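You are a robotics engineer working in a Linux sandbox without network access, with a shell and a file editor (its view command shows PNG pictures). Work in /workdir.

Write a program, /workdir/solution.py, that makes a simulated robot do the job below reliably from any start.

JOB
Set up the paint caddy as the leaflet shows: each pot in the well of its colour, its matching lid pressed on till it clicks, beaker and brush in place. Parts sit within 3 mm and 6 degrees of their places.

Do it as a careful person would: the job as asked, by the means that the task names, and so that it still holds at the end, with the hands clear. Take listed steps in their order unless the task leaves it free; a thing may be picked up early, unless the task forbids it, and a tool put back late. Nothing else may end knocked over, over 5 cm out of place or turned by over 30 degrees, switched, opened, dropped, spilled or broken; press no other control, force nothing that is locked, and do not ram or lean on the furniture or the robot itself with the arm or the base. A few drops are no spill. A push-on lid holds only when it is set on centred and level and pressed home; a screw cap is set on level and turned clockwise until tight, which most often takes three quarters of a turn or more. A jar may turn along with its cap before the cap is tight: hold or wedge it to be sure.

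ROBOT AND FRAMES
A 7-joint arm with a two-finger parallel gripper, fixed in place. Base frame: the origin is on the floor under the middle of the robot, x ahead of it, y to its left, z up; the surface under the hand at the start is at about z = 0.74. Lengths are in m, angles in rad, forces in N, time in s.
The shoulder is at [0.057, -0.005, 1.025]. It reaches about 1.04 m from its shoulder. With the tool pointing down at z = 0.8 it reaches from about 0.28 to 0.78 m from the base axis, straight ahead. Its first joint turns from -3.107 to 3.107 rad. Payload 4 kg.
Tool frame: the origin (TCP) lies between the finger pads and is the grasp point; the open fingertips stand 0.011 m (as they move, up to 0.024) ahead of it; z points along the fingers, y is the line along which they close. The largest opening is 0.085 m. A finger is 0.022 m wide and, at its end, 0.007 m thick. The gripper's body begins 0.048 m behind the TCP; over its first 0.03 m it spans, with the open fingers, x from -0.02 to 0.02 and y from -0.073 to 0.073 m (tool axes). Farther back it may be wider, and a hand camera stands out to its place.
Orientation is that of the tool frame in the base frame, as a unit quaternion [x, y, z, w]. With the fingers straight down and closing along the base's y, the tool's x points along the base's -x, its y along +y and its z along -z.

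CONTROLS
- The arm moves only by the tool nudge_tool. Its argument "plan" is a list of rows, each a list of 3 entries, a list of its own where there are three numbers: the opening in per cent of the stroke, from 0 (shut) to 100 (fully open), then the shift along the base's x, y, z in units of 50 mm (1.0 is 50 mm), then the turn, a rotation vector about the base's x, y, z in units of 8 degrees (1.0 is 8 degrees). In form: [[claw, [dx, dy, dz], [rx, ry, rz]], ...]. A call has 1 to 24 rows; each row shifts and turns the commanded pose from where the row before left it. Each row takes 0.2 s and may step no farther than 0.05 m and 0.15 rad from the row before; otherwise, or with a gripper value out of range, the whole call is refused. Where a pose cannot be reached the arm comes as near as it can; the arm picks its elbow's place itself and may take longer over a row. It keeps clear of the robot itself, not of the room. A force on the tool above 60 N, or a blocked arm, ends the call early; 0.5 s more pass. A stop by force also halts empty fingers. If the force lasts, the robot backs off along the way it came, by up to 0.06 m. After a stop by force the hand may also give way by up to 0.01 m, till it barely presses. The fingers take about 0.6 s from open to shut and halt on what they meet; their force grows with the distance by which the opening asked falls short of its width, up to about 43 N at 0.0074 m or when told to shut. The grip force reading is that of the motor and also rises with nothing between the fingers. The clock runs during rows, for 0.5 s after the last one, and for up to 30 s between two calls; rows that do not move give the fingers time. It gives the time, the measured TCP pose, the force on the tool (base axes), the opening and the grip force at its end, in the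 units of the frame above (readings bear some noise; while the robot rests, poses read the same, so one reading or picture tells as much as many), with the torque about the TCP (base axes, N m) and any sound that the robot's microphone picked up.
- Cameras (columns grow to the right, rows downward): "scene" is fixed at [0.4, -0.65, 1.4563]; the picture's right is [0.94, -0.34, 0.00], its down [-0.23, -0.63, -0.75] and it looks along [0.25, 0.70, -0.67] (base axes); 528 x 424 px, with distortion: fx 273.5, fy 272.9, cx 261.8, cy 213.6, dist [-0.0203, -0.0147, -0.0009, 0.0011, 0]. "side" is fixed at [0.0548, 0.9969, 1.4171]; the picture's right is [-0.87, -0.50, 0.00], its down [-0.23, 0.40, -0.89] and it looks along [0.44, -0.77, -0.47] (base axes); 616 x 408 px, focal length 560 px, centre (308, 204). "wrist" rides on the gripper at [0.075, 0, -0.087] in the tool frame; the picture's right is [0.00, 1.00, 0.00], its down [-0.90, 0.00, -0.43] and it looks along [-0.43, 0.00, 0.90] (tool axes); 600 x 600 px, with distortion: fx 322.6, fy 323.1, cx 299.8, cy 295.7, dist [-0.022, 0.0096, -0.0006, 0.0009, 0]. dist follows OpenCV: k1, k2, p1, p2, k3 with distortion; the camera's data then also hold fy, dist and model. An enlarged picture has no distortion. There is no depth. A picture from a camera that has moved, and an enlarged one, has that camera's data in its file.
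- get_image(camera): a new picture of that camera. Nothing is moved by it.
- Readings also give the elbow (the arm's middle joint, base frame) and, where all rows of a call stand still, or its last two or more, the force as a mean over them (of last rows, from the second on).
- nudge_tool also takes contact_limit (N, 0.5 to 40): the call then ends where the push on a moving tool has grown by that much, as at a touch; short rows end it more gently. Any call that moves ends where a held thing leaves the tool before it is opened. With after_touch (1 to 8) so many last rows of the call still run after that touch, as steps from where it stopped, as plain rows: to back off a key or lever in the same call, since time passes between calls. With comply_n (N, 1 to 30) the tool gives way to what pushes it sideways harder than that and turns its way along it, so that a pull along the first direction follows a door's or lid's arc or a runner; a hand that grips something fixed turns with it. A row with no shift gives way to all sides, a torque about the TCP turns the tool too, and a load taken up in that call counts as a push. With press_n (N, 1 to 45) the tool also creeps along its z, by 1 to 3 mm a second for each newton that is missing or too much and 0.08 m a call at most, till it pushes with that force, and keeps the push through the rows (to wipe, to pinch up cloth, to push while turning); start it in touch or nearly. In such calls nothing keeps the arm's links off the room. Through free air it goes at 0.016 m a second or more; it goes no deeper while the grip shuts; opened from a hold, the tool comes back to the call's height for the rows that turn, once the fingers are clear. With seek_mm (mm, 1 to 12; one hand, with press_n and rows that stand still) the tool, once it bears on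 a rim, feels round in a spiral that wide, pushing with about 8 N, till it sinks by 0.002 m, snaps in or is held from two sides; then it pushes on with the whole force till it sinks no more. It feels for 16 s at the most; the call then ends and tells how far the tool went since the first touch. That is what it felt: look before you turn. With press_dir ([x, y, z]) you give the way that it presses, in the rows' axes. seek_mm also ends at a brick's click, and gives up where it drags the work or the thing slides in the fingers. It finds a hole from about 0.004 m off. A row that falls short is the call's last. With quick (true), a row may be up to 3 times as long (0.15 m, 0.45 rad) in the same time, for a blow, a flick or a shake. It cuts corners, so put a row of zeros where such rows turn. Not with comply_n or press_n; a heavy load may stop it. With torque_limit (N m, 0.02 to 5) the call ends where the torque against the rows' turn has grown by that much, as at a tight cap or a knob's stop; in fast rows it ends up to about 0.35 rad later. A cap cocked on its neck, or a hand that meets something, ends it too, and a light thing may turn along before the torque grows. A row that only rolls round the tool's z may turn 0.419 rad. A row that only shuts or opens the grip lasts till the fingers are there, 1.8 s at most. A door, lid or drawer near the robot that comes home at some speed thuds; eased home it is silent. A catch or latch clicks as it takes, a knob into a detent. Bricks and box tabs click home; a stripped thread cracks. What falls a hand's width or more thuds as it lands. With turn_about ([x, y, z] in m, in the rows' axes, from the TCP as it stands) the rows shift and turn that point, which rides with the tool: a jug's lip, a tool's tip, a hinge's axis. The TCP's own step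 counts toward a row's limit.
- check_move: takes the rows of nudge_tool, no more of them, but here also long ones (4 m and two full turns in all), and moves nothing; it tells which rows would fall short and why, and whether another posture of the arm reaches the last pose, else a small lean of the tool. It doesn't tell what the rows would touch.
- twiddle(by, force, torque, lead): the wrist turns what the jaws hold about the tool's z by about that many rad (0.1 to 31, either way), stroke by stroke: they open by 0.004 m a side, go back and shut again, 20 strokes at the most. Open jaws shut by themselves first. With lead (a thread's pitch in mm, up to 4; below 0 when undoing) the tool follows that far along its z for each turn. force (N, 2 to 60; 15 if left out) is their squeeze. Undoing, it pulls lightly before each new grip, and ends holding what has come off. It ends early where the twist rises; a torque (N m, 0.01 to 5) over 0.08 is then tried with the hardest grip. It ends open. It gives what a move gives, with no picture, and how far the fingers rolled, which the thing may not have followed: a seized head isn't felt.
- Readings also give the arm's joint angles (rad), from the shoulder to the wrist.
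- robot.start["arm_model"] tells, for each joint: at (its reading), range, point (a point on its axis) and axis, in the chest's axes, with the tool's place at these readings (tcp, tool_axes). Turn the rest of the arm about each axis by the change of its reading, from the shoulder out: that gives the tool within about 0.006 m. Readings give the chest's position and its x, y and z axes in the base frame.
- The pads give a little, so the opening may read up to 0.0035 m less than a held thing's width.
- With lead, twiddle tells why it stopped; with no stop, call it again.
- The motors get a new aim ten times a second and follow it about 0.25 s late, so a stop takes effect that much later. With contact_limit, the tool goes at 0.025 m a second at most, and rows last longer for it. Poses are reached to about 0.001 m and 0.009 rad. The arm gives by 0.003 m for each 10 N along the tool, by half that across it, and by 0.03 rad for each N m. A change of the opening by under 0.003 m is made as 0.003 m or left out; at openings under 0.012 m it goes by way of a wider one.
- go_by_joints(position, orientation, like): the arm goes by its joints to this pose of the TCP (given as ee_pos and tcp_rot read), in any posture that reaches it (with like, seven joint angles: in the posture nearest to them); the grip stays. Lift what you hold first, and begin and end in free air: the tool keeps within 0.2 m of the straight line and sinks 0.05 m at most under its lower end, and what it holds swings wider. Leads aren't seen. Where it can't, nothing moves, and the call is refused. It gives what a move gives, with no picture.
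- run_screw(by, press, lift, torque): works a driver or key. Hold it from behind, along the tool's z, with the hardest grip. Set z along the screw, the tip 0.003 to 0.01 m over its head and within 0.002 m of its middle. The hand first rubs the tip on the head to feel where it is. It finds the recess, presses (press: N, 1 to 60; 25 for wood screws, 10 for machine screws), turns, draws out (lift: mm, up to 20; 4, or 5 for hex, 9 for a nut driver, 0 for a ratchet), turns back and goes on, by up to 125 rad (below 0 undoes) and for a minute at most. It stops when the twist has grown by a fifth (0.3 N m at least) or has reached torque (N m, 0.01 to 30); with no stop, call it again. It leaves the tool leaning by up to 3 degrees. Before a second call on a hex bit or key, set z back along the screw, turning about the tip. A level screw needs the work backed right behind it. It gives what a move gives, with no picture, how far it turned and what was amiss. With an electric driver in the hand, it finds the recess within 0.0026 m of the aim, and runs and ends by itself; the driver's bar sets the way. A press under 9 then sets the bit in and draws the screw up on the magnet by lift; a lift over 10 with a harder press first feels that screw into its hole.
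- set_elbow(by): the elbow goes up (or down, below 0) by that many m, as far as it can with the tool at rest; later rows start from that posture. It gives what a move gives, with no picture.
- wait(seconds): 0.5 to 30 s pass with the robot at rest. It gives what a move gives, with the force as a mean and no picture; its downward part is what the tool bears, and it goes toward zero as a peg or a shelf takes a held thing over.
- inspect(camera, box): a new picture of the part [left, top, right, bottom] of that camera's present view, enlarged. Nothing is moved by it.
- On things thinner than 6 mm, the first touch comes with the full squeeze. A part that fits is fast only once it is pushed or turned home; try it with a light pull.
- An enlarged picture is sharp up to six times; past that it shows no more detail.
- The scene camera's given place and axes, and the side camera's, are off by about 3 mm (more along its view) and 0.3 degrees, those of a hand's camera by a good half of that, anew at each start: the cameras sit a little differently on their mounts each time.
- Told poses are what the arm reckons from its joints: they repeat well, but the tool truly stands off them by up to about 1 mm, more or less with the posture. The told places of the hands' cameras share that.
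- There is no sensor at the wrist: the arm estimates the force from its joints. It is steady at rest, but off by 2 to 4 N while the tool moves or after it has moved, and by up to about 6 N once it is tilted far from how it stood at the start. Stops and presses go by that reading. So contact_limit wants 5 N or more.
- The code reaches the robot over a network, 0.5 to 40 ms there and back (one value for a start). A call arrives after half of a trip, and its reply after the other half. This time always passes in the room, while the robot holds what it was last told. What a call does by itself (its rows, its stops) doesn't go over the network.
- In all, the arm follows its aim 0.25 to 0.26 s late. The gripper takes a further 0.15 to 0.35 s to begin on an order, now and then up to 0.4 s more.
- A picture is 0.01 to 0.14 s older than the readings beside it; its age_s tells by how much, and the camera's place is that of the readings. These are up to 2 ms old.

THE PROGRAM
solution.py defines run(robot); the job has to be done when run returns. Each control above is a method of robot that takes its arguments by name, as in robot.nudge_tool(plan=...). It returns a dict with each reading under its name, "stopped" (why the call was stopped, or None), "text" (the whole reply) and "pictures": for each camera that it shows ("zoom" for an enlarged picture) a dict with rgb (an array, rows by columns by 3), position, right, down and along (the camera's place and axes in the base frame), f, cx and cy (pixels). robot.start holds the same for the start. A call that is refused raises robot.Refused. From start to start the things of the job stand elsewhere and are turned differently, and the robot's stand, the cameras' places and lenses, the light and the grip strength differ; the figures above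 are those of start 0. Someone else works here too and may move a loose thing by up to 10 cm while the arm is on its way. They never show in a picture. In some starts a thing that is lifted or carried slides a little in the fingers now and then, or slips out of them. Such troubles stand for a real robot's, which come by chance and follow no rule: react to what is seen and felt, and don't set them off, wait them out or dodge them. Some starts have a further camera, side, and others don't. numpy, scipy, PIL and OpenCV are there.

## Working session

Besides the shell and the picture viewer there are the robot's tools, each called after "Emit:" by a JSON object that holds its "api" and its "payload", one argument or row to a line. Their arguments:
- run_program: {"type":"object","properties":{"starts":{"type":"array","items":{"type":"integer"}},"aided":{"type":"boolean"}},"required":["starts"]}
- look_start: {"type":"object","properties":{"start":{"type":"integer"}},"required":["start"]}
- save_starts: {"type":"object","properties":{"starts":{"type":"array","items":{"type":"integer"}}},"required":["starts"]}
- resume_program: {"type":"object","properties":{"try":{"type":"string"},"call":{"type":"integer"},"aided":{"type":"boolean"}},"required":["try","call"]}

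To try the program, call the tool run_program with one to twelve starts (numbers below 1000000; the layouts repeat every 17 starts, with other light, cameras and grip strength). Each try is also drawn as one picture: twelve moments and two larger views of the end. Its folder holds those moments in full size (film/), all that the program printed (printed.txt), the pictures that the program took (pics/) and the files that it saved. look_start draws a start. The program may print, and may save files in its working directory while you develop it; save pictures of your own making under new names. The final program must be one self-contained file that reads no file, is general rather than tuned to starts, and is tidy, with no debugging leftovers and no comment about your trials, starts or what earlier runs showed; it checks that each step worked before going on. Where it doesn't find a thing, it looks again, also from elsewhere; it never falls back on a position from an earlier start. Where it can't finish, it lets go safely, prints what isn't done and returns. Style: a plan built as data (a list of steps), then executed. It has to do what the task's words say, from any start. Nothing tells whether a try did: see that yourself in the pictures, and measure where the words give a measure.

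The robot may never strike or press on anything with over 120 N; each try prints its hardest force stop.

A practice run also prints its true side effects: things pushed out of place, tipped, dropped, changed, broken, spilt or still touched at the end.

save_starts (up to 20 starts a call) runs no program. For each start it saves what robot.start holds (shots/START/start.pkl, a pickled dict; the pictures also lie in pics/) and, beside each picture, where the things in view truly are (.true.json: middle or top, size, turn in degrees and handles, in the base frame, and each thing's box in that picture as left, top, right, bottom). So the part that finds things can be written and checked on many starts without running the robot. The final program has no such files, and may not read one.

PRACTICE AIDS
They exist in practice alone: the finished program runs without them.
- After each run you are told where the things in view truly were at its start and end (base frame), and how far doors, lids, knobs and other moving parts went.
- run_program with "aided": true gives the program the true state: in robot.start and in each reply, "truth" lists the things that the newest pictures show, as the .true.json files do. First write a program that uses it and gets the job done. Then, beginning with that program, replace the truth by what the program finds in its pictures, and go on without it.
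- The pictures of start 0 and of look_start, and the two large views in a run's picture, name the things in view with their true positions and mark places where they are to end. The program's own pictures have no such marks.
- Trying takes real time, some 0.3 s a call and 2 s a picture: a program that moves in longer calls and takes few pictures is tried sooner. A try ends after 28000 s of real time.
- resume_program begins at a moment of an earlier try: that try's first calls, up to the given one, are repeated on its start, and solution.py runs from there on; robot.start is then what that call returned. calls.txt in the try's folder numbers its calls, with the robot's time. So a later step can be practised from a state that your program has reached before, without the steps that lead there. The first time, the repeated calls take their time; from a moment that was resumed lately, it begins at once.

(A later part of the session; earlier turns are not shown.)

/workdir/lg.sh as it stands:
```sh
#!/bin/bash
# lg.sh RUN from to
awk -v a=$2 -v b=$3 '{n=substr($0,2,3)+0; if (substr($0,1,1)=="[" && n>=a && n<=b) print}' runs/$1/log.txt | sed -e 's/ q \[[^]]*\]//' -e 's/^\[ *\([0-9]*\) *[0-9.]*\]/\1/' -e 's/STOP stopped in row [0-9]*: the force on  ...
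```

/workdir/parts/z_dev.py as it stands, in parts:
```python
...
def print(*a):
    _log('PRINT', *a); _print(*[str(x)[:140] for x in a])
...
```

Emit:
{"api": "run_program", "payload": {
  "starts": [5,6,7,8,9,10,11,12,13,14,15,16]
}}

```text
start 5: the program ran to its end; ended at 411 s after 328 calls; force stops 0; side effects: none; picture: runs/010_start5/film.png
truly, at the start (base frame, m): paint caddy middle [0.505, 0.12, 0.764], turned 3.0 degrees; turmeric paint pot middle [0.558, 0.52, 0.763], turned -31.0 degrees; paprika paint pot middle [0.738, 0.236, 0.763], turned 157.0 degrees; cinnamon paint pot middle [0.63, 0.311, 0.763], turned 135.0 degrees; spinach paint pot middle [0.557, 0.341, 0.763], turned 45.0 degrees; beetroot paint pot middle [0.598, 0.409, 0.763], turned 59.0 degrees; charcoal paint pot middle [0.397, 0.26, 0.763], turned -76.0 degrees; water beaker middle [0.659, -0.394, 0.771], turned 107.0 degrees; chubby paintbrush middle [0.471, 0.345, 0.747], turned -102.0 degrees; turmeric pot lid middle [0.448, -0.378, 0.747], turned -73.0 degrees; paprika pot lid middle [0.496, -0.019, 0.747], turned -106.0 degrees; cinnamon pot lid middle [0.675, -0.193, 0.747], turned -57.0 degrees; spinach pot lid middle [0.708, -0.066, 0.747], turned -144.0 degrees; beetroot pot lid middle [0.492, -0.171, 0.747], turned -129.0 degrees; charcoal pot lid middle [0.599, -0.055, 0.747], turned -105.0 degrees
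truly, at the end (base frame, m): paint caddy middle [0.505, 0.12, 0.764], turned 3.0 degrees; turmeric paint pot middle [0.403, 0.164, 0.777], turned -52.0 degrees; paprika paint pot middle [0.466, 0.167, 0.777], turned 157.0 degrees; cinnamon paint pot middle [0.53, 0.17, 0.777], turned 126.0 degrees; spinach paint pot middle [0.406, 0.098, 0.777], turned 58.0 degrees; beetroot paint pot middle [0.47, 0.101, 0.777], turned 66.0 degrees; charcoal paint pot middle [0.535, 0.106, 0.777], turned -71.0 degrees; water beaker middle [0.598, 0.142, 0.785], turned 155.0 degrees; chubby paintbrush middle [0.509, 0.048, 0.784], turned 3.0 degrees; turmeric pot lid middle [0.403, 0.164, 0.8], turned 13.0 degrees; paprika pot lid middle [0.466, 0.167, 0.798], turned -18.0 degrees; cinnamon pot lid middle [0.53, 0.17, 0.798], turned 9.0 degrees; spinach pot lid middle [0.406, 0.098, 0.798], turned -57.0 degrees; beetroot pot lid middle [0.47, 0.101, 0.798], turned -62.0 degrees; charcoal pot lid middle [0.535, 0.106, 0.798], turned -57.0 degrees; leaflet middle [0.898, 0.158, 0.873], turned -94.0 degrees
The caddy is set up.
calls 328 robot time 411 real 866

start 6: the program ran to its end; ended at 364 s after 307 calls; force stops 0; side effects: none; picture: runs/010_start6/film.png
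truly, at the start (base frame, m): paint caddy middle [0.47, -0.399, 0.764], turned -135.0 degrees; turmeric paint pot middle [0.561, -0.51, 0.763], turned 47.0 degrees; paprika paint pot middle [0.512, -0.573, 0.763], turned 93.0 degrees; cinnamon paint pot middle [0.661, -0.395, 0.763], turned 97.0 degrees; spinach paint pot middle [0.414, -0.237, 0.763], turned 130.0 degrees; beetroot paint pot middle [0.607, -0.002, 0.763], turned 66.0 degrees; charcoal paint pot middle [0.581, -0.233, 0.763], turned -30.0 degrees; water beaker middle [0.451, -0.646, 0.771], turned -163.0 degrees; chubby paintbrush middle [0.777, -0.149, 0.747], turned 131.0 degrees; turmeric pot lid middle [0.167, -0.374, 0.747], turned -23.0 degrees; paprika pot lid middle [0.302, -0.704, 0.747], turned 115.0 degrees; cinnamon pot lid middle [0.239, -0.479, 0.747], turned -88.0 degrees; spinach pot lid middle [0.147, -0.606, 0.747], turned -95.0 degrees; beetroot pot lid middle [0.3, -0.324, 0.747], turned -170.0 degrees; charcoal pot lid middle [0.2, -0.7, 0.747], turned -23.0 degrees
truly, at the end (base frame, m): paint caddy middle [0.47, -0.399, 0.764], turned -135.0 degrees; turmeric paint pot middle [0.576, -0.366, 0.777], turned 56.0 degrees; paprika paint pot middle [0.529, -0.41, 0.777], turned 148.0 degrees; cinnamon paint pot middle [0.486, -0.456, 0.777], turned 127.0 degrees; spinach paint pot middle [0.53, -0.318, 0.777], turned 130.0 degrees; beetroot paint pot middle [0.485, -0.364, 0.777], turned 71.0 degrees; charcoal paint pot middle [0.439, -0.409, 0.777], turned -97.0 degrees; water beaker middle [0.415, -0.479, 0.785], turned -172.0 degrees; chubby paintbrush middle [0.42, -0.349, 0.784], turned -135.0 degrees; turmeric pot lid middle [0.576, -0.366, 0.798], turned 46.0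 degrees; paprika pot lid middle [0.529, -0.41, 0.798], turned -169.0 degrees; cinnamon pot lid middle [0.486, -0.456, 0.798], turned -110.0 degrees; spinach pot lid middle [0.53, -0.318, 0.798], turned -16.0 degrees; beetroot pot lid middle [0.485, -0.364, 0.798], turned 159.0 degrees; charcoal pot lid middle [0.439, -0.409, 0.798], turned -36.0 degrees; leaflet middle [0.741, -0.609, 0.873], turned -141.0 degrees
The caddy is set up.
calls 307 robot time 364 real 742

start 7: the program ran to its end; ended at 387 s after 316 calls; force stops 0; side effects: none; picture: runs/010_start7/film.png
truly, at the start (base frame, m): paint caddy middle [0.565, 0.0, 0.764], turned -90.0 degrees; turmeric paint pot middle [0.382, 0.056, 0.763], turned 66.0 degrees; paprika paint pot middle [0.692, 0.067, 0.763], turned 12.0 degrees; cinnamon paint pot middle [0.581, 0.506, 0.763], turned 68.0 degrees; spinach paint pot middle [0.564, 0.204, 0.763], turned -43.0 degrees; beetroot paint pot middle [0.35, 0.19, 0.763], turned 112.0 degrees; charcoal paint pot middle [0.615, 0.285, 0.763], turned 49.0 degrees; water beaker middle [0.378, -0.118, 0.771], turned 125.0 degrees; chubby paintbrush middle [0.419, 0.271, 0.747], turned -95.0 degrees; turmeric pot lid middle [0.642, -0.194, 0.747], turned 12.0 degrees; paprika pot lid middle [0.572, -0.338, 0.747], turned 79.0 degrees; cinnamon pot lid middle [0.713, -0.283, 0.747], turned 96.0 degrees; spinach pot lid middle [0.414, -0.02, 0.747], turned 136.0 degrees; beetroot pot lid middle [0.72, -0.059, 0.747], turned 17.0 degrees; charcoal pot lid middle [0.449, -0.434, 0.747], turned -179.0 degrees
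truly, at the end (base frame, m): paint caddy middle [0.565, 0.0, 0.764], turned -90.0 degrees; turmeric paint pot middle [0.616, 0.099, 0.777], turned 83.0 degrees; paprika paint pot middle [0.616, 0.035, 0.777], turned 55.0 degrees; cinnamon paint pot middle [0.616, -0.029, 0.777], turned 66.0 degrees; spinach paint pot middle [0.55, 0.1, 0.777], turned -55.0 degrees; beetroot paint pot middle [0.549, 0.035, 0.777], turned 38.0 degrees; charcoal paint pot middle [0.548, -0.028, 0.777], turned -27.0 degrees; water beaker middle [0.583, -0.095, 0.785], turned 90.0 degrees; chubby paintbrush middle [0.492, -0.001, 0.784], turned -90.0 degrees; turmeric pot lid middle [0.616, 0.099, 0.798], turned 85.0 degrees; paprika pot lid middle [0.616, 0.035, 0.798], turned 154.0 degrees; cinnamon pot lid middle [0.616, -0.028, 0.8], turned 70.0 degrees; spinach pot lid middle [0.55, 0.1, 0.798], turned 178.0 degrees; beetroot pot lid middle [0.549, 0.035, 0.798], turned 69.0 degrees; charcoal pot lid middle [0.548, -0.028, 0.798], turned 179.0 degrees; leaflet middle [0.904, 0.027, 0.873], turned -86.0 degrees
The caddy is set up.
calls 316 robot time 387 real 778

start 8: the program ran to its end; ended at 646 s after 449 calls; force stops 0; side effects: none; picture: runs/010_start8/film.png
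truly, at the start (base frame, m): paint caddy middle [0.567, 0.02, 0.764], turned -94.0 degrees; turmeric paint pot middle [0.428, 0.044, 0.763], turned 7.0 degrees; paprika paint pot middle [0.445, 0.249, 0.763], turned -132.0 degrees; cinnamon paint pot middle [0.711, 0.161, 0.763], turned 131.0 degrees; spinach paint pot middle [0.718, 0.005, 0.763], turned 88.0 degrees; beetroot paint pot middle [0.728, 0.088, 0.763], turned -20.0 degrees; charcoal paint pot middle [0.661, 0.383, 0.763], turned -8.0 degrees; water beaker middle [0.567, -0.325, 0.771], turned -72.0 degrees; chubby paintbrush middle [0.494, 0.399, 0.747], turned -110.0 degrees; turmeric pot lid middle [0.621, -0.18, 0.747], turned -178.0 degrees; paprika pot lid middle [0.717, -0.244, 0.747], turned -69.0 degrees; cinnamon pot lid middle [0.714, -0.335, 0.747], turned -173.0 degrees; spinach pot lid middle [0.334, -0.11, 0.747], turned 133.0 degrees; beetroot pot lid middle [0.545, -0.421, 0.747], turned 155.0 degrees; charcoal pot lid middle [0.713, -0.093, 0.747], turned 125.0 degrees; leaflet middle [0.903, -0.011, 0.873], turned -81.0 degrees
truly, at the end (base frame, m): paint caddy middle [0.567, 0.02, 0.764], turned -94.0 degrees; turmeric paint pot middle [0.625, 0.115, 0.777], turned 11.0 degrees; paprika paint pot middle [0.62, 0.051, 0.777], turned -116.0 degrees; cinnamon paint pot middle [0.615, -0.013, 0.777], turned 116.0 degrees; spinach paint pot middle [0.559, 0.121, 0.777], turned 101.0 degrees; beetroot paint pot middle [0.737, 0.053, 0.759], turned 14.0 degrees; charcoal paint pot middle [0.548, -0.007, 0.777], turned -41.0 degrees; water beaker middle [0.577, -0.075, 0.785], turned -48.0 degrees; chubby paintbrush middle [0.495, 0.026, 0.784], turned -95.0 degrees; turmeric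 pot lid middle [0.625, 0.115, 0.798], turned -134.0 degrees; paprika pot lid middle [0.62, 0.051, 0.798], turned 1.0 degrees; cinnamon pot lid middle [0.615, -0.013, 0.798], turned -101.0 degrees; spinach pot lid middle [0.559, 0.121, 0.798], turned 168.0 degrees; beetroot pot lid middle [0.545, -0.421, 0.747], turned 155.0 degrees; charcoal pot lid middle [0.548, -0.007, 0.798], turned 132.0 degrees; leaflet middle [0.903, -0.011, 0.873], turned -81.0 degrees
Setback: the arm was stopped in row 3: the held thing left the tool; the commanded pose is now the measured one
Setback: the beetroot pot can't be found
Setback: the beetroot pot can't be found
Setback: the beetroot pot can't be found
Setback: the beetroot pot can't be found
Not done: beetroot pot, beetroot lid
calls 449 robot time 646 real 1217

start 9: the program ran to its end; ended at 376 s after 301 calls; force stops 0; side effects: none; picture: runs/010_start9/film.png
truly, at the start (base frame, m): paint caddy middle [0.565, 0.1, 0.764], turned -90.0 degrees; turmeric paint pot middle [0.571, 0.293, 0.763], turned 54.0 degrees; paprika paint pot middle [0.437, 0.224, 0.763], turned 10.0 degrees; cinnamon paint pot middle [0.666, 0.532, 0.763], turned -64.0 degrees; spinach paint pot middle [0.731, 0.119, 0.763], turned 39.0 degrees; beetroot paint pot middle [0.388, 0.43, 0.763], turned -94.0 degrees; charcoal paint pot middle [0.69, 0.204, 0.763], turned 176.0 degrees; water beaker middle [0.43, -0.081, 0.771], turned -174.0 degrees; chubby paintbrush middle [0.426, 0.324, 0.747], turned 148.0 degrees; turmeric pot lid middle [0.448, -0.203, 0.747], turned -103.0 degrees; paprika pot lid middle [0.621, -0.086, 0.747], turned 70.0 degrees; cinnamon pot lid middle [0.509, -0.324, 0.747], turned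 -111.0 degrees; spinach pot lid middle [0.714, -0.136, 0.747], turned -178.0 degrees; beetroot pot lid middle [0.359, 0.09, 0.747], turned -147.0 degrees; charcoal pot lid middle [0.51, -0.109, 0.747], turned 67.0 degrees
truly, at the end (base frame, m): paint caddy middle [0.565, 0.1, 0.764], turned -90.0 degrees; turmeric paint pot middle [0.616, 0.199, 0.777], turned 43.0 degrees; paprika paint pot middle [0.616, 0.135, 0.777], turned 22.0 degrees; cinnamon paint pot middle [0.616, 0.071, 0.777], turned -52.0 degrees; spinach paint pot middle [0.55, 0.199, 0.777], turned 67.0 degrees; beetroot paint pot middle [0.55, 0.135, 0.777], turned -101.0 degrees; charcoal paint pot middle [0.549, 0.071, 0.777], turned -103.0 degrees; water beaker middle [0.583, 0.005, 0.785], turned 139.0 degrees; chubby paintbrush middle [0.493, 0.099, 0.784], turned -90.0 degrees; turmeric pot lid middle [0.616, 0.199, 0.798], turned -26.0 degrees; paprika pot lid middle [0.616, 0.135, 0.798], turned 167.0 degrees; cinnamon pot lid middle [0.616, 0.071, 0.798], turned -23.0 degrees; spinach pot lid middle [0.55, 0.199, 0.798], turned -70.0 degrees; beetroot pot lid middle [0.55, 0.135, 0.798], turned -119.0 degrees; charcoal pot lid middle [0.549, 0.071, 0.798], turned 132.0 degrees; leaflet middle [0.886, 0.059, 0.873], turned -94.0 degrees
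The caddy is set up.
calls 301 robot time 376 real 772

start 10: the program ran to its end; ended at 367 s after 303 calls; force stops 0; side effects: none; picture: runs/010_start10/film.png
truly, at the start (base frame, m): paint caddy middle [0.614, 0.019, 0.764], turned -90.0 degrees; turmeric paint pot middle [0.614, 0.366, 0.763], turned -174.0 degrees; paprika paint pot middle [0.769, 0.048, 0.763], turned 90.0 degrees; cinnamon paint pot middle [0.775, 0.132, 0.763], turned 58.0 degrees; spinach paint pot middle [0.537, 0.245, 0.763], turned -163.0 degrees; beetroot paint pot middle [0.638, 0.212, 0.763], turned 6.0 degrees; charcoal paint pot middle [0.73, 0.381, 0.763], turned -50.0 degrees; water beaker middle [0.761, -0.048, 0.771], turned 163.0 degrees; chubby paintbrush middle [0.587, 0.48, 0.747], turned 159.0 degrees; turmeric pot lid middle [0.629, -0.302, 0.747], turned 145.0 degrees; paprika pot lid middle [0.726, -0.398, 0.747], turned 140.0 degrees; cinnamon pot lid middle [0.512, -0.404, 0.747], turned -61.0 degrees; spinach pot lid middle [0.435, 0.036, 0.747], turned 171.0 degrees; beetroot pot lid middle [0.443, -0.159, 0.747], turned 157.0 degrees; charcoal pot lid middle [0.693, -0.228, 0.747], turned -115.0 degrees; leaflet middle [0.93, -0.061, 0.873], turned -92.0 degrees
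truly, at the end (base frame, m): paint caddy middle [0.614, 0.019, 0.764], turned -90.0 degrees; turmeric paint pot middle [0.664, 0.118, 0.777], turned 164.0 degrees; paprika paint pot middle [0.664, 0.054, 0.777], turned 136.0 degrees; cinnamon paint pot middle [0.664, -0.01, 0.777], turned 91.0 degrees; spinach paint pot middle [0.599, 0.117, 0.777], turned -177.0 degrees; beetroot paint pot middle [0.597, 0.053, 0.777], turned 36.0 degrees; charcoal paint pot middle [0.599, -0.01, 0.777], turned -36.0 degrees; water beaker middle [0.631, -0.076, 0.785], turned 145.0 degrees; chubby paintbrush middle [0.542, 0.018, 0.784], turned -90.0 degrees; turmeric pot lid middle [0.664, 0.118, 0.798], turned -146.0 degrees; paprika pot lid middle [0.664, 0.054, 0.798], turned -140.0 degrees; cinnamon pot lid middle [0.664, -0.01, 0.798], turned -65.0 degrees; spinach pot lid middle [0.599, 0.117, 0.798], turned -152.0 degrees; beetroot pot lid middle [0.597, 0.053, 0.798], turned -130.0 degrees; charcoal pot lid middle [0.599, -0.01, 0.798], turned -141.0 degrees; leaflet middle [0.93, -0.061, 0.873], turned -92.0 degrees
The caddy is set up.
calls 303 robot time 367 real 794

start 11: the program ran to its end; ended at 665 s after 450 calls; force stops 0; side effects: none; picture: runs/010_start11/film.png
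truly, at the start (base frame, m): paint caddy middle [0.577, 0.009, 0.764], turned -86.0 degrees; turmeric paint pot middle [0.72, 0.052, 0.763], turned 36.0 degrees; paprika paint pot middle [0.482, 0.341, 0.763], turned -56.0 degrees; cinnamon paint pot middle [0.671, 0.212, 0.763], turned -22.0 degrees; spinach paint pot middle [0.492, 0.257, 0.763], turned -70.0 degrees; beetroot paint pot middle [0.464, 0.452, 0.763], turned -139.0 degrees; charcoal paint pot middle [0.403, 0.171, 0.763], turned 102.0 degrees; water beaker middle [0.399, 0.019, 0.771], turned -31.0 degrees; chubby paintbrush middle [0.651, 0.496, 0.747], turned 87.0 degrees; turmeric pot lid middle [0.546, -0.462, 0.747], turned -37.0 degrees; paprika pot lid middle [0.414, -0.319, 0.747], turned 14.0 degrees; cinnamon pot lid middle [0.623, -0.273, 0.747], turned -26.0 degrees; spinach pot lid middle [0.742, -0.155, 0.747], turned 145.0 degrees; beetroot pot lid middle [0.327, -0.156, 0.747], turned 0.0 degrees; charcoal pot lid middle [0.616, -0.188, 0.747], turned 55.0 degrees
truly, at the end (base frame, m): paint caddy middle [0.577, 0.009, 0.764], turned -86.0 degrees; turmeric paint pot middle [0.725, 0.023, 0.759], turned 12.0 degrees; paprika paint pot middle [0.625, 0.047, 0.777], turned -90.0 degrees; cinnamon paint pot middle [0.629, -0.017, 0.777], turned -87.0 degrees; spinach paint pot middle [0.553, 0.106, 0.777], turned -88.0 degrees; beetroot paint pot middle [0.559, 0.042, 0.777], turned 133.0 degrees; charcoal paint pot middle [0.564, -0.022, 0.777], turned 31.0 degrees; water beaker middle [0.602, -0.084, 0.785], turned -98.0 degrees; chubby paintbrush middle [0.505, 0.003, 0.784], turned -86.0 degrees; turmeric pot lid middle [0.546, -0.462, 0.747], turned -37.0 degrees; paprika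 pot lid middle [0.625, 0.047, 0.798], turned 16.0 degrees; cinnamon pot lid middle [0.629, -0.017, 0.798], turned -47.0 degrees; spinach pot lid middle [0.553, 0.106, 0.798], turned -116.0 degrees; beetroot pot lid middle [0.559, 0.042, 0.798], turned 80.0 degrees; charcoal pot lid middle [0.564, -0.022, 0.798], turned 27.0 degrees; leaflet middle [0.917, 0.017, 0.873], turned -93.0 degrees
Setback: the arm was stopped in row 3: the held thing left the tool; the commanded pose is now the measured one
Setback: the turmeric pot can't be found
Setback: the turmeric pot can't be found
Setback: the turmeric pot can't be found
Setback: the turmeric pot can't be found
Not done: turmeric pot, turmeric lid
calls 450 robot time 665 real 1187

start 12: the program ran to its end; ended at 371 s after 298 calls; force stops 0; side effects: none; picture: runs/010_start12/film.png
truly, at the start (base frame, m): paint caddy middle [0.383, -0.07, 0.764], turned 5.0 degrees; turmeric paint pot middle [0.527, 0.08, 0.763], turned 45.0 degrees; paprika paint pot middle [0.785, 0.179, 0.763], turned -48.0 degrees; cinnamon paint pot middle [0.711, 0.339, 0.763], turned 10.0 degrees; spinach paint pot middle [0.676, -0.034, 0.763], turned -23.0 degrees; beetroot paint pot middle [0.39, 0.327, 0.763], turned 66.0 degrees; charcoal paint pot middle [0.337, 0.154, 0.763], turned 105.0 degrees; water beaker middle [0.643, -0.118, 0.771], turned 118.0 degrees; chubby paintbrush middle [0.595, 0.217, 0.747], turned -69.0 degrees; turmeric pot lid middle [0.562, -0.231, 0.747], turned -50.0 degrees; paprika pot lid middle [0.642, -0.362, 0.747], turned 95.0 degrees; cinnamon pot lid middle [0.385, -0.228, 0.747], turned -97.0 degrees; spinach pot lid middle [0.682, -0.436, 0.747], turned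 113.0 degrees; beetroot pot lid middle [0.724, -0.169, 0.747], turned -51.0 degrees; charcoal pot lid middle [0.476, -0.405, 0.747], turned -173.0 degrees
truly, at the end (base frame, m): paint caddy middle [0.383, -0.07, 0.764], turned 5.0 degrees; turmeric paint pot middle [0.281, -0.03, 0.777], turned 29.0 degrees; paprika paint pot middle [0.343, -0.024, 0.777], turned 175.0 degrees; cinnamon paint pot middle [0.407, -0.018, 0.777], turned 24.0 degrees; spinach paint pot middle [0.286, -0.097, 0.777], turned -87.0 degrees; beetroot paint pot middle [0.349, -0.09, 0.777], turned -10.0 degrees; charcoal paint pot middle [0.413, -0.083, 0.777], turned 34.0 degrees; water beaker middle [0.476, -0.044, 0.785], turned 124.0 degrees; chubby paintbrush middle [0.39, -0.142, 0.784], turned 5.0 degrees; turmeric pot lid middle [0.281, -0.03, 0.798], turned -14.0 degrees; paprika pot lid middle [0.343, -0.024, 0.798], turned 94.0 degrees; cinnamon pot lid middle [0.407, -0.018, 0.798], turned -95.0 degrees; spinach pot lid middle [0.286, -0.097, 0.798], turned 19.0 degrees; beetroot pot lid middle [0.349, -0.09, 0.798], turned -83.0 degrees; charcoal pot lid middle [0.413, -0.083, 0.798], turned -171.0 degrees
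The caddy is set up.
calls 298 robot time 371 real 737

start 13: the program ran to its end; ended at 1663 s after 1123 calls; force stops 0; side effects: none; picture: runs/010_start13/film.png
truly, at the start (base frame, m): paint caddy middle [0.565, 0.016, 0.764], turned -90.0 degrees; turmeric paint pot middle [0.62, 0.211, 0.763], turned -7.0 degrees; paprika paint pot middle [0.337, 0.2, 0.763], turned -136.0 degrees; cinnamon paint pot middle [0.503, 0.383, 0.763], turned 142.0 degrees; spinach paint pot middle [0.422, 0.108, 0.763], turned 173.0 degrees; beetroot paint pot middle [0.403, 0.201, 0.763], turned 99.0 degrees; charcoal paint pot middle [0.748, 0.419, 0.763], turned -103.0 degrees; water beaker middle [0.728, 0.118, 0.771], turned 127.0 degrees; chubby paintbrush middle [0.741, 0.269, 0.747], turned 130.0 degrees; turmeric pot lid middle [0.702, -0.328, 0.747], turned -31.0 degrees; paprika pot lid middle [0.525, -0.192, 0.747], turned 169.0 degrees; cinnamon pot lid middle [0.734, -0.156, 0.747], turned -28.0 degrees; spinach pot lid middle [0.584, -0.408, 0.747], turned -21.0 degrees; beetroot pot lid middle [0.635, -0.234, 0.747], turned -136.0 degrees; charcoal pot lid middle [0.705, -0.06, 0.747], turned -160.0 degrees; leaflet middle [0.899, -0.041, 0.873], turned -86.0 degrees
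truly, at the end (base frame, m): paint caddy middle [0.565, 0.016, 0.764], turned -90.0 degrees; turmeric paint pot middle [0.614, 0.116, 0.777], turned -16.0 degrees; paprika paint pot middle [0.616, 0.053, 0.777], turned -121.0 degrees; cinnamon paint pot middle [0.615, -0.012, 0.777], turned 54.0 degrees; spinach paint pot middle [0.55, 0.115, 0.777], turned 170.0 degrees; beetroot paint pot middle [0.55, 0.051, 0.777], turned 120.0 degrees; charcoal paint pot middle [0.55, -0.013, 0.777], turned -91.0 degrees; water beaker middle [0.583, -0.078, 0.785], turned 93.0 degrees; chubby paintbrush middle [0.741, 0.269, 0.747], turned 130.0 degrees; turmeric pot lid middle [0.614, 0.116, 0.798], turned 64.0 degrees; paprika pot lid middle [0.616, 0.053, 0.798], turned -118.0 degrees; cinnamon pot lid middle [0.525, -0.191, 0.747], turned -52.0 degrees; spinach pot lid middle [0.584, -0.408, 0.747], turned -21.0 degrees; beetroot pot lid middle [0.635, -0.234, 0.747], turned -136.0 degrees; charcoal pot lid middle [0.616, -0.012, 0.8], turned 157.0 degrees
Setback: the cinnamon lid isn't seen in its place
Setback: the cinnamon lid caught on an edge
Setback: the cinnamon lid caught on an edge
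Setback: the cinnamon lid caught on an edge
Setback: the cinnamon lid caught on an edge
Setback: the spinach lid isn't where it was seen
Setback: the spinach lid isn't where it was seen
Setback: the spinach lid isn't where it was seen
Setback: the spinach lid isn't where it was seen
Setback: the spinach lid isn't where it was seen
Setback: the beetroot lid can't be found
Setback: the beetroot lid can't be found
Setback: the beetroot lid can't be found
Setback: the beetroot lid can't be found
Setback: the beetroot lid can't be found
Setback: the charcoal lid can't be found
Setback: the charcoal lid can't be found
Setback: the charcoal lid can't be found
Setback: the charcoal lid can't be found
Setback: the charcoal lid can't be found
Setback: the brush can't be found
Setback: the brush can't be found
Setback: the brush can't be found
Setback: the brush can't be found
Setback: the brush can't be found
Not done: cinnamon lid, spinach lid, beetroot lid, charcoal lid, brush
calls 1123 robot time 1663 real 2972

start 14: the program ran to its end; ended at 368 s after 302 calls; force stops 0; side effects: none; picture: runs/010_start14/film.png
truly, at the start (base frame, m): paint caddy middle [0.565, -0.05, 0.764], turned -90.0 degrees; turmeric paint pot middle [0.701, 0.029, 0.763], turned -107.0 degrees; paprika paint pot middle [0.694, -0.112, 0.763], turned -91.0 degrees; cinnamon paint pot middle [0.61, 0.157, 0.763], turned 22.0 degrees; spinach paint pot middle [0.618, 0.243, 0.763], turned -147.0 degrees; beetroot paint pot middle [0.724, 0.184, 0.763], turned 176.0 degrees; charcoal paint pot middle [0.678, 0.397, 0.763], turned -118.0 degrees; water beaker middle [0.738, -0.364, 0.771], turned 53.0 degrees; chubby paintbrush middle [0.405, 0.266, 0.747],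 turned 161.0 degrees; turmeric pot lid middle [0.578, -0.501, 0.747], turned -70.0 degrees; paprika pot lid middle [0.517, -0.433, 0.747], turned -83.0 degrees; cinnamon pot lid middle [0.416, -0.014, 0.747], turned 86.0 degrees; spinach pot lid middle [0.717, -0.177, 0.747], turned -145.0 degrees; beetroot pot lid middle [0.524, -0.348, 0.747], turned -106.0 degrees; charcoal pot lid middle [0.489, -0.251, 0.747], turned 37.0 degrees
truly, at the end (base frame, m): paint caddy middle [0.565, -0.05, 0.764], turned -90.0 degrees; turmeric paint pot middle [0.615, 0.05, 0.777], turned -104.0 degrees; paprika paint pot middle [0.614, -0.015, 0.777], turned -126.0 degrees; cinnamon paint pot middle [0.616, -0.079, 0.777], turned -47.0 degrees; spinach paint pot middle [0.548, 0.049, 0.777], turned -165.0 degrees; beetroot paint pot middle [0.55, -0.015, 0.777], turned 159.0 degrees; charcoal paint pot middle [0.549, -0.079, 0.777], turned 156.0 degrees; water beaker middle [0.582, -0.145, 0.785], turned 111.0 degrees; chubby paintbrush middle [0.494, -0.051, 0.784], turned -90.0 degrees; turmeric pot lid middle [0.615, 0.05, 0.798], turned 24.0 degrees; paprika pot lid middle [0.614, -0.015, 0.798], turned -85.0 degrees; cinnamon pot lid middle [0.616, -0.079, 0.798], turned 35.0 degrees; spinach pot lid middle [0.548, 0.049, 0.798], turned -79.0 degrees; beetroot pot lid middle [0.55, -0.015, 0.798], turned -115.0 degrees; charcoal pot lid middle [0.549, -0.079, 0.798], turned 14.0 degrees; leaflet middle [0.892, 0.022, 0.873], turned -83.0 degrees
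The caddy is set up.
calls 302 robot time 368 real 743

start 15: the program ran to its end; ended at 474 s after 399 calls; force stops 0; side effects: none; picture: runs/010_start15/film.png
truly, at the start (base frame, m): paint caddy middle [0.482, -0.447, 0.764], turned -33.0 degrees; turmeric paint pot middle [0.532, -0.119, 0.763], turned 6.0 degrees; paprika paint pot middle [0.416, -0.244, 0.763], turned -131.0 degrees; cinnamon paint pot middle [0.682, -0.371, 0.763], turned 10.0 degrees; spinach paint pot middle [0.512, -0.234, 0.763], turned 154.0 degrees; beetroot paint pot middle [0.664, -0.288, 0.763], turned 96.0 degrees; charcoal paint pot middle [0.774, -0.174, 0.763], turned 49.0 degrees; water beaker middle [0.286, -0.653, 0.771], turned -18.0 degrees; chubby paintbrush middle [0.825, -0.338, 0.747], turned 31.0 degrees; turmeric pot lid middle [0.149, -0.481, 0.747], turned 128.0 degrees; paprika pot lid middle [0.314, -0.733, 0.747], turned 58.0 degrees; cinnamon pot lid middle [0.262, -0.501, 0.747], turned -180.0 degrees; spinach pot lid middle [0.312, -0.554, 0.747], turned -58.0 degrees; beetroot pot lid middle [0.136, -0.58, 0.747], turned -145.0 degrees; charcoal pot lid middle [0.41, -0.606, 0.747], turned 39.0 degrees
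truly, at the end (base frame, m): paint caddy middle [0.482, -0.447, 0.764], turned -33.0 degrees; turmeric paint pot middle [0.427, -0.351, 0.777], turned -24.0 degrees; paprika paint pot middle [0.481, -0.387, 0.777], turned -139.0 degrees; cinnamon paint pot middle [0.534, -0.422, 0.777], turned 0.0 degrees; spinach paint pot middle [0.39, -0.407, 0.777], turned 101.0 degrees; beetroot paint pot middle [0.443, -0.442, 0.777], turned 42.0 degrees; charcoal paint pot middle [0.498, -0.476, 0.777], turned 60.0 degrees; water beaker middle [0.572, -0.485, 0.785], turned 9.0 degrees; chubby paintbrush middle [0.83, -0.335, 0.747], turned 37.0 degrees; turmeric pot lid middle [0.427, -0.351, 0.798], turned 134.0 degrees; paprika pot lid middle [0.481, -0.387, 0.798], turned 56.0 degrees; cinnamon pot lid middle [0.534, -0.422, 0.798], turned 178.0 degrees; spinach pot lid middle [0.39, -0.407, 0.798], turned -69.0 degrees; beetroot pot lid middle [0.443, -0.442, 0.798], turned -142.0 degrees; charcoal pot lid middle [0.498, -0.476, 0.798], turned 22.0 degrees; leaflet middle [0.721, -0.686, 0.873], turned -124.0 degrees
Setback: the fingers missed the brush
Setback: the fingers missed the brush
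Setback: the brush isn't where it was seen
Setback: the brush isn't where it was seen
Setback: the brush isn't where it was seen
Not done: brush
calls 399 robot time 474 real 876

start 16: the program ran to its end; ended at 455 s after 395 calls; force stops 0; side effects: none; picture: runs/010_start16/film.png
truly, at the start (base frame, m): paint caddy middle [0.565, -0.1, 0.764], turned -90.0 degrees; turmeric paint pot middle [0.477, 0.169, 0.763], turned -107.0 degrees; paprika paint pot middle [0.428, -0.077, 0.763], turned 28.0 degrees; cinnamon paint pot middle [0.329, 0.185, 0.763], turned -92.0 degrees; spinach paint pot middle [0.513, 0.284, 0.763], turned 32.0 degrees; beetroot paint pot middle [0.377, 0.09, 0.763], turned 49.0 degrees; charcoal paint pot middle [0.71, 0.12, 0.763], turned 86.0 degrees; water beaker middle [0.379, -0.421, 0.771], turned 57.0 degrees; chubby paintbrush middle [0.76, 0.205, 0.747], turned 165.0 degrees; turmeric pot lid middle [0.557, -0.34, 0.747], turned 84.0 degrees; paprika pot lid middle [0.454, -0.514, 0.747], turned -87.0 degrees; cinnamon pot lid middle [0.543, -0.421, 0.747], turned 112.0 degrees; spinach pot lid middle [0.698, -0.185, 0.747], turned 41.0 degrees; beetroot pot lid middle [0.358, -0.241, 0.747], turned -118.0 degrees; charcoal pot lid middle [0.624, -0.374, 0.747], turned 27.0 degrees
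truly, at the end (base frame, m): paint caddy middle [0.565, -0.1, 0.764], turned -90.0 degrees; turmeric paint pot middle [0.615, -0.001, 0.777], turned -138.0 degrees; paprika paint pot middle [0.615, -0.065, 0.777], turned -13.0 degrees; cinnamon paint pot middle [0.615, -0.128, 0.777], turned -169.0 degrees; spinach paint pot middle [0.55, -0.001, 0.777], turned 0.0 degrees; beetroot paint pot middle [0.55, -0.065, 0.777], turned -19.0 degrees; charcoal paint pot middle [0.549, -0.13, 0.777], turned 31.0 degrees; water beaker middle [0.582, -0.195, 0.785], turned 44.0 degrees; chubby paintbrush middle [0.493, -0.101, 0.784], turned -90.0 degrees; turmeric pot lid middle [0.615, -0.001, 0.798], turned 74.0 degrees; paprika pot lid middle [0.615, -0.065, 0.798], turned -90.0 degrees; cinnamon pot lid middle [0.615, -0.128, 0.798], turned 110.0 degrees; spinach pot lid middle [0.55, -0.001, 0.798], turned 11.0 degrees; beetroot pot lid middle [0.55, -0.065, 0.798], turned -131.0 degrees; charcoal pot lid middle [0.549, -0.13, 0.798], turned 16.0 degrees; leaflet middle [0.883, -0.07, 0.873], turned -98.0 degrees
Setback: the cinnamon lid isn't where it was seen
Setback: the cinnamon lid isn't where it was seen
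Setback: the brush caught on an edge
The caddy is set up.
calls 395 robot time 455 real 918
```

```bash
cd /workdir
python3 summ.py runs/010_start{5,7,6,9,10,12,14} | cut -c1-230
```

```text
## runs/010_start5
  lows: {sight: [(0.47, 42), (0.49, 49)], held: [(0.6, 320), (0.64, 279)], caddy: [(0.59, 302), (0.85, 159)], check: [(0.36, 189), (0.6, 291)], mv: [((-1.2), 224), ((-1.1), 159)], F: [(-21, 196), (-21, 243)]}
  short -0.2 -0.4 -1.0 -0.4 -0.2 -0.3 1.0 1.4 0.9 0.9 1.3 1.1 0.0 -0.5 | q [-0.9  0.2 -0.9  0.7 -0.2  0.1 -2.4] [0.8 1.2 0.2 2.3 0.5 1.3 1.1]
    156 turmeric lid: press False
    186 paprika lid: press False
    328 brush: PRINT The caddy is set up.
## runs/010_start7
  lows: {sight: [(0.39, 184), (0.48, 182)], held: [(0.56, 189), (0.59, 308)], caddy: [(0.82, 289), (0.83, 157)], check: [(0.49, 204), (0.55, 278)], mv: [((-1.3), 232), ((-1.2), 278)], F: [(-20, 228), (-19, 198)]}
  short -0.3 -0.4 -0.5 -0.1 0.3 -0.2 1.0 1.2 1.2 0.9 1.3 1.5 0.3 -0.5 | q [-0.6  0.2 -0.   0.8 -0.6  0.4 -1. ] [ 1.   1.2  1.1  2.2 -0.   1.3  1.7]
    201 cinnamon lid: press False
    316 brush: PRINT The caddy is set up.
## runs/010_start6
  lows: {sight: [(0.55, 42), (0.57, 179)], held: [(0.59, 297), (0.61, 139)], caddy: [(0.81, 152), (0.86, 137)], check: [(0.62, 200), (0.67, 270)], mv: [((-1.3), 152), ((-1.2), 177)], F: [(-25, 219), (-24, 242)]}
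  short -0.3 0.1 -0.1 -0.1 -0.1 0.2 0.7 1.5 1.2 0.9 1.2 1.6 0.1 0.2 | q [-1.4  0.2 -0.8  0.7 -0.1  0.4 -1.4] [0.7 1.2 0.2 2.1 0.3 1.3 1.5]
    307 brush: PRINT The caddy is set up.
## runs/010_start9
  lows: {sight: [(0.51, 175), (0.63, 199)], held: [(0.6, 159), (0.6, 204)], caddy: [(0.77, 275), (0.81, 150)], check: [(0.67, 264), (0.68, 218)], mv: [((-0.9), 150), ((-0.9), 173)], F: [(-26, 214), (-23, 238)]}
  short 0.1 -0.3 -0.3 -0.3 0.2 0.1 1.1 1.3 1.3 1.0 1.4 0.9 0.2 -0.2 | q [-0.8  0.2 -1.   0.8 -0.   0.3 -1.6] [0.7 1.2 0.  2.3 0.7 1.4 1.1]
    301 brush: PRINT The caddy is set up.
## runs/010_start10
  lows: {sight: [(0.51, 179), (0.55, 177)], held: [(0.53, 295), (0.54, 184)], caddy: [(0.8, 137), (0.81, 139)], check: [(0.55, 175), (0.55, 197)], mv: [((-1.1), 221), ((-1.1), 266)], F: [(-22, 147), (-22, 170)]}
  short -0.4 -0.5 -0.5 -0.5 -0.2 -0.6 1.0 0.6 1.2 1.1 1.2 1.0 -0.2 2.6 | q [-0.6  0.2 -0.1  0.7 -0.6  0.4 -1. ] [1.  1.2 1.1 2.1 0.  1.4 1.7]
    160 paprika lid slid [-0.3  0.2  0.2] 2deg sc 0.69
    293 brush slid [-0.1 -0.4 -3.9] 6deg sc 0.69
    303 brush: PRINT The caddy is set up.
## runs/010_start12
  lows: {sight: [(0.54, 175), (0.55, 177)], held: [(0.63, 288), (0.66, 290)], caddy: [(0.87, 279), (0.89, 206)], check: [(0.58, 261), (0.6, 216)], mv: [((-1.0), 112), ((-0.9), 239)], F: [(-23, 169), (-22, 235)]}
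  short -0.2 0.1 -0.1 -0.0 -0.0 -0.1 1.3 1.6 1.1 1.8 1.7 1.6 -0.1 -0.2 | q [-0.8  0.  -0.8  0.7 -0.7  0.2 -1.7] [1.1 1.2 1.6 2.4 0.3 1.5 1.7]
    204 spinach lid slid [-0.5  0.2  2.4] 3deg sc 0.81
    298 brush: PRINT The caddy is set up.
## runs/010_start14
  lows: {sight: [(0.49, 179), (0.58, 155)], held: [(0.61, 292), (0.61, 294)], caddy: [(0.72, 139), (0.8, 137)], check: [(0.59, 197), (0.65, 265)], mv: [((-1.2), 197), ((-1.0), 151)], F: [(-22, 261), (-21, 171)]}
  short -0.4 -0.3 -0.3 -0.3 -0.1 -0.5 1.4 1.4 1.2 1.6 0.9 0.9 -0.3 -0.6 | q [-0.9  0.2 -0.8  0.7 -0.1  0.4 -1.5] [0.7 1.2 0.1 2.2 0.5 1.4 1.4]
    302 brush: PRINT The caddy is set up.
```

```bash
cd /workdir && ./lg.sh 010_start5 144 200; echo; ./lg.sh 010_start7 190 213
```

```text
144 held0 turmeric lid c [ 0.6 0. 17.6] ax [ -0.1 0. -57.3] sc 0.86 merit 0.86
144 held turmeric lid c [ 0.5 0.3 17.4] ax [ -0.1 0. -57.3] sc 0.71 merit 0.70
144 caddy True [504.9 119.3 0.4] yaw 3.05 sc 0.86
145 nudge 1 p [403.3 162.6 831.1] F [ 1.2 -2.5 1.6] w 40.0 g 27 
146 held0 turmeric lid c [ 0.5 0.3 17.4] ax [ -0.1 0. -57.3] sc 0.71 merit 0.70
146 held turmeric lid c [ 0.6 0.5 17.4] ax [ -0.1 0. -57.3] sc 0.71 merit 0.70
146 caddy True [505. 119. 0.6] yaw 3.06 sc 0.88
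146 seat [403. 163.2 816.3] tw 15 pi -0.1 ro 0.0 reach 143
147 nudge 2 G p [402.9 163. 828.7] F [ 2.8 -2.2 0.8] w 40.0 g 28 
148 nudge 2 G p [403.5 163.2 826.1] F [ 3.5 -1.2 0.8] w 40.0 g 28 
149 nudge 4 G p [402.7 163.4 819.8] F [ 0.7 -0.6 -0.4] w 40.0 g 28 
150 nudge 2 G p [403.2 163.1 817.3] F [ 3.5 -1.1 2.4] w 40.0 g 28 TOUCH
150 lower short 1.0
151 nudge 1 p [403.4 163.1 817. ] F [ 2.1 -1.3 8.7] w 40.0 g 28 
152 nudge 1 p [403.6 163.2 816.8] F [ 1.1 -0.2 14.5] w 40.0 g 28 
153 nudge 1 p [404. 163.6 816.6] F [ 0.8 -2.2 18.7] w 40.0 g 28 
154 nudge 1 p [404.1 163.8 813. ] F [ 0.3 -3. 19.4] w 40.0 g 28 
155 nudge 1 p [403.9 163.8 809.6] F [ 1.7 -0.8 18.6] w 40.0 g 27 
156 nudge 2 p [401.5 161.8 811.2] F [ 0.7 -0.3 2.7] w 40.0 g 27 
156 press False
157 nudge 1 p [400.8 161.2 811. ] F [1.2 0.7 2.1] w 50.7 g 0 
158 nudge 3 p [401.5 161.9 896.1] F [ 3.6 0.9 -0.1] w 50.7 g 0 
159 caddy True [504.8 119.1 -0.1] yaw 3.01 sc 0.85
159 check True turmeric lid (array([-1. , -0.4, -0. ]), 0.68)
160 nudge 1 p [401.6 162.1 896.1] F [ 3.1 1.8 -0.2] w 0.0 g 22 
161 nudge 6 p [402.9 163.1 843.1] F [ 1. -2.2 0.2] w 0.0 g 22 
162 nudge 9 G p [401.8 163.1 830.2] F [ 2. -1.6 0.6] w 0.0 g 19 snap TOUCH
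163 nudge 3 p [402.5 163.1 914.3] F [1.7 0.2 0.3] w 0.0 g 22 
164 nudge 1 p [402.5 163.5 914.3] F [1.8 0.3 0.6] w 85.3 g 0 
164 === STEP paprika lid
164 best_grip [496.3 -19.9 764.6] tw -45 pi 0.0 ro 0.0 reach 187 strain 6.8
165 nudge 11 p [496. -20.8 849.4] F [ 0.6 -0.2 0.8] w 53.3 g 0 
166 sight paprika lid c [495.6 -19.6 746.8] ax [ 0. 0. 57.3] sc 0.78 merit 0.73
167 nudge 2 p [495.7 -18.5 789.9] F [ 3.8 -2.6 1.8] w 53.3 g 0 
168 sight paprika lid c [495.3 -19.5 746.8] ax [ 0. 0. 57.3] sc 0.71 merit 0.63
168 grip [495.3 -19.5 764.6] tw -45 pi 0.0 ro 0.0 reach 186
169 nudge 6 G p [495.1 -20. 764.4] F [2. 0.3 1. ] w 53.3 g 0 
170 nudge 1 p [495. -20. 764.3] F [2. 0.2 1.2] w 40.0 g 27 
171 nudge 3 p [495.4 -19.6 845.5] F [ 1.9 -0.6 -0.9] w 40.0 g 28 
172 nudge 16 p [467.5 166.8 855.9] F [ 1.8 -1.9 0.6] w 40.0 g 28 
173 held0 paprika lid c [-0.2 -0. 17.5] ax [ -0.1 0. -57.3] sc 0.71 merit 0.63
173 held paprika lid c [-0.2 0.3 17.4] ax [ -0. -0. -57.3] sc 0.69 merit 0.60
173 caddy True [505.1 119.3 0.4] yaw 3.14 sc 0.85
174 nudge 1 p [466.3 167.8 831.5] F [1.7 0.7 0.9] w 40.0 g 28 
175 held0 paprika lid c [-0.2 0.3 17.4] ax [ -0. -0. -57.3] sc 0.69 merit 0.60
175 held paprika lid c [-0.1 0.4 17.4] ax [ -0.1 -0. -57.3] sc 0.72 merit 0.63
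175 caddy True [504.8 119.2 0.3] yaw 3.12 sc 0.89
175 seat [466.9 167.8 815.9] tw 15 pi -0.1 ro 0.0 reach 201
176 nudge 2 G p [466.9 167.7 828.9] F [ 1.7 -2.4 1.7] w 40.0 g 27 
177 nudge 2 G p [467. 167.8 825. ] F [ 2.1 -3.4 1.4] w 40.0 g 28 
178 nudge 3 G p [467.5 167.8 819.1] F [ 1.7 -1.6 1.9] w 40.0 g 28 
179 nudge 2 G p [467.3 168.1 817.1] F [ 2.7 -1.8 6.5] w 40.0 g 28 
180 nudge 2 G p [467.4 168. 817.3] F [3.2 0.1 1.1] w 40.0 g 28 TOUCH
180 lower short 1.4
181 nudge 1 p [467.4 168.2 817.1] F [ 3.2 -1. 6.4] w 40.0 g 27 
182 nudge 1 p [467.7 168.4 816.9] F [ 0.7 -0.8 12.5] w 40.0 g 28 
183 nudge 1 p [467.9 168.4 816.4] F [ 0.4 -1. 17.2] w 40.0 g 28 
184 nudge 1 p [468. 168.6 814. ] F [ 0.3 -2.4 16.9] w 40.0 g 29 
185 nudge 1 p [468.1 168.8 810.9] F [ 2.1 0.3 17. ] w 40.0 g 27 
186 nudge 2 p [466. 166.8 811.2] F [5.7 1.2 3.8] w 40.0 g 27 
186 press False
187 nudge 1 p [465.1 166.2 809.9] F [3.2 0.7 0.3] w 50.7 g 0 
188 nudge 3 p [465.8 166.1 895.7] F [ 3. -0.9 0.9] w 50.7 g 0 
189 caddy True [504.8 119.4 -0. ] yaw 3.09 sc 0.85
189 check True paprika lid (array([ 0.2, 0.5, -0. ]), 0.36)
190 nudge 1 p [466.1 166.3 895.7] F [ 2.4 -1.5 0.9] w 0.0 g 21 
191 nudge 2 p [467.1 168.7 843.7] F [ 2.9 -1.1 2.1] w 0.0 g 22 
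192 nudge 9 G p [467.5 167. 830.3] F [ 2. -1.4 2. ] w 0.0 g 22 TOUCH
193 nudge 1 p [467.8 167.1 830.2] F [ 1.2 -2. 7.5] w 0.0 g 18 
194 nudge 1 p [468.2 167.4 830.1] F [ 1.2 -2.1 13. ] w 0.0 g 18 
195 nudge 1 p [468.1 167.6 829.9] F [-0.1 -3. 17.8] w 0.0 g 18 
196 nudge 1 p [467.8 167.4 828.8] F [-2. -2.3 20.6] w 0.0 g 18 snap 
197 nudge 2 p [466.8 166.3 829.3] F [3.3 0.9 4.1] w 0.0 g 18 
197 press True
198 nudge 3 p [466.9 168.3 913.8] F [-0.5 -0.7 1.3] w 0.0 g 21 
199 nudge 1 p [466.6 168.2 913.4] F [ 2.1 -0.1 -0.9] w 85.3 g 0 
199 === STEP cinnamon lid
199 best_grip [ 675.6 -193.4 764.6] tw 0 pi 0.0 ro 0.0 reach 76 strain 6.6
200 nudge 17 p [ 675.3 -194.2 849.2] F [ 1.3 -0.3 1.3] w 53.3 g 0 

190 nudge 1 p [613.5 -27.1 833. ] F [1. 2.4 0.1] w 40.0 g 31 
191 held0 cinnamon lid c [ 0.3 0.1 18.8] ax [ 6.9 0. -56.9] sc 0.56 merit 0.33
191 held cinnamon lid c [ 0.3 0.1 18.7] ax [ 6.9 0. -56.9] sc 0.62 merit 0.38
191 caddy True [565. -0.2 0.2] yaw -89.95 sc 0.86
191 seat [613.4 -26.9 816.9] tw -45 pi 6.9 ro 0.0 reach 185
192 nudge 2 G p [613.4 -26.8 829. ] F [-0.1 3.1 0.7] w 40.0 g 30 
193 nudge 2 G p [613.3 -26.5 826.8] F [0.2 1. 0.1] w 40.0 g 31 
194 nudge 4 G p [613.7 -27.6 819.9] F [ 1.9 2.3 -0.6] w 40.0 g 30 
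195 nudge 2 G p [613.5 -27. 818.2] F [-0.2 0.5 4. ] w 40.0 g 30 
196 nudge 2 G p [613.9 -27. 818.1] F [-0.8 2.5 10.5] w 40.0 g 30 
196 lower short 1.2
197 nudge 1 p [614.1 -27. 818. ] F [-2.5 2.5 14.7] w 40.0 g 31 
198 nudge 1 p [614.6 -27.4 816.6] F [-2.8 1.6 18.7] w 40.0 g 31 
199 nudge 1 p [614.5 -27.6 813.7] F [-1.9 -0.1 18.1] w 40.0 g 31 
200 nudge 1 p [614.6 -27.4 810.5] F [-0.7 0.9 16.8] w 40.0 g 30 
201 nudge 2 p [614.2 -26.9 810.6] F [2.9 0.5 9.7] w 40.0 g 31 
201 press False
202 nudge 1 p [614.2 -26.9 810.9] F [1.8 2.5 0. ] w 50.7 g 0 
203 nudge 3 p [604.1 -17.9 888.1] F [ 0.9 1.9 -1.2] w 50.7 g 0 
204 caddy True [565. 0.2 0.3] yaw -90.06 sc 0.93
204 check True cinnamon lid (array([-0.5, 0.3, 0. ]), 0.49)
205 nudge 1 p [604.3 -18. 887.8] F [ 0.7 1.9 -1.1] w 0.0 g 24 
206 nudge 17 p [615.7 -28.6 844.8] F [0.9 3.9 1. ] w 0.0 g 24 
207 nudge 10 G p [615.5 -28.9 830.2] F [0.7 3. 1.9] w 0.0 g 20 snap TOUCH
208 nudge 3 p [614.4 -27.8 915.1] F [0.4 3.4 0.4] w 0.0 g 24 
209 nudge 1 p [614.5 -28.1 913.9] F [1. 2.6 0.7] w 85.3 g 0 
209 === STEP spinach lid
209 best_grip [413.4 -20.5 764.6] tw 0 pi 0.0 ro 0.0 reach 105 strain 6.6
210 nudge 9 p [414. -20.6 849.5] F [ 2.2 2.4 -0.7] w 53.3 g 0 
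211 sight spinach lid c [413.5 -20.2 746.8] ax [ 0. 0. 57.3] sc 0.81 merit 0.71
212 nudge 2 p [412.6 -20.5 790.3] F [1.1 2. 0.5] w 53.3 g 0 
213 sight spinach lid c [413.4 -20.2 746.8] ax [ 0. 0. 57.3] sc 0.74 merit 0.57
213 grip [413.4 -20.2 764.6] tw -0 pi 0.0 ro 0.0 reach 105
```

```bash
cd /workdir && sed -n 158,166p runs/010_start5/calls.txt | cut -c1-250; cat > solution.py <<'EOF'
import numpy as np
def run(robot):
    def truth(tag):
        r=robot.get_image(camera='scene')
        for t in r.get('truth') or []:
            if 'turmeric' in t['name']: print(tag, {k:v for k,v in t.items() if k not in ('box','size')})
    print(robot.start['text'][:700])
    truth('start')
    for k in range(7):
        r=robot.nudge_tool(plan=[[0,[0,0,-0.002/0.05],[0,0,0]]])
        print(k,np.round(1000*np.array(r['ee_pos']),1),r['contact_force'],r.get('heard'))
        if k in (1,3,6): truth(k)
        if r['contact_force'][2]>24: break
    robot.nudge_tool(plan=[[0,[0,0,0.5],[0,0,0]]])
    truth('end')
EOF
```

```text
158 208.6 s nudge_tool
159 208.7 s get_image
160 210.2 s nudge_tool
161 212.0 s nudge_tool
162 214.5 s nudge_tool
163 215.7 s nudge_tool
164 217.2 s nudge_tool
165 220.9 s nudge_tool
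166 220.9 s get_image
```

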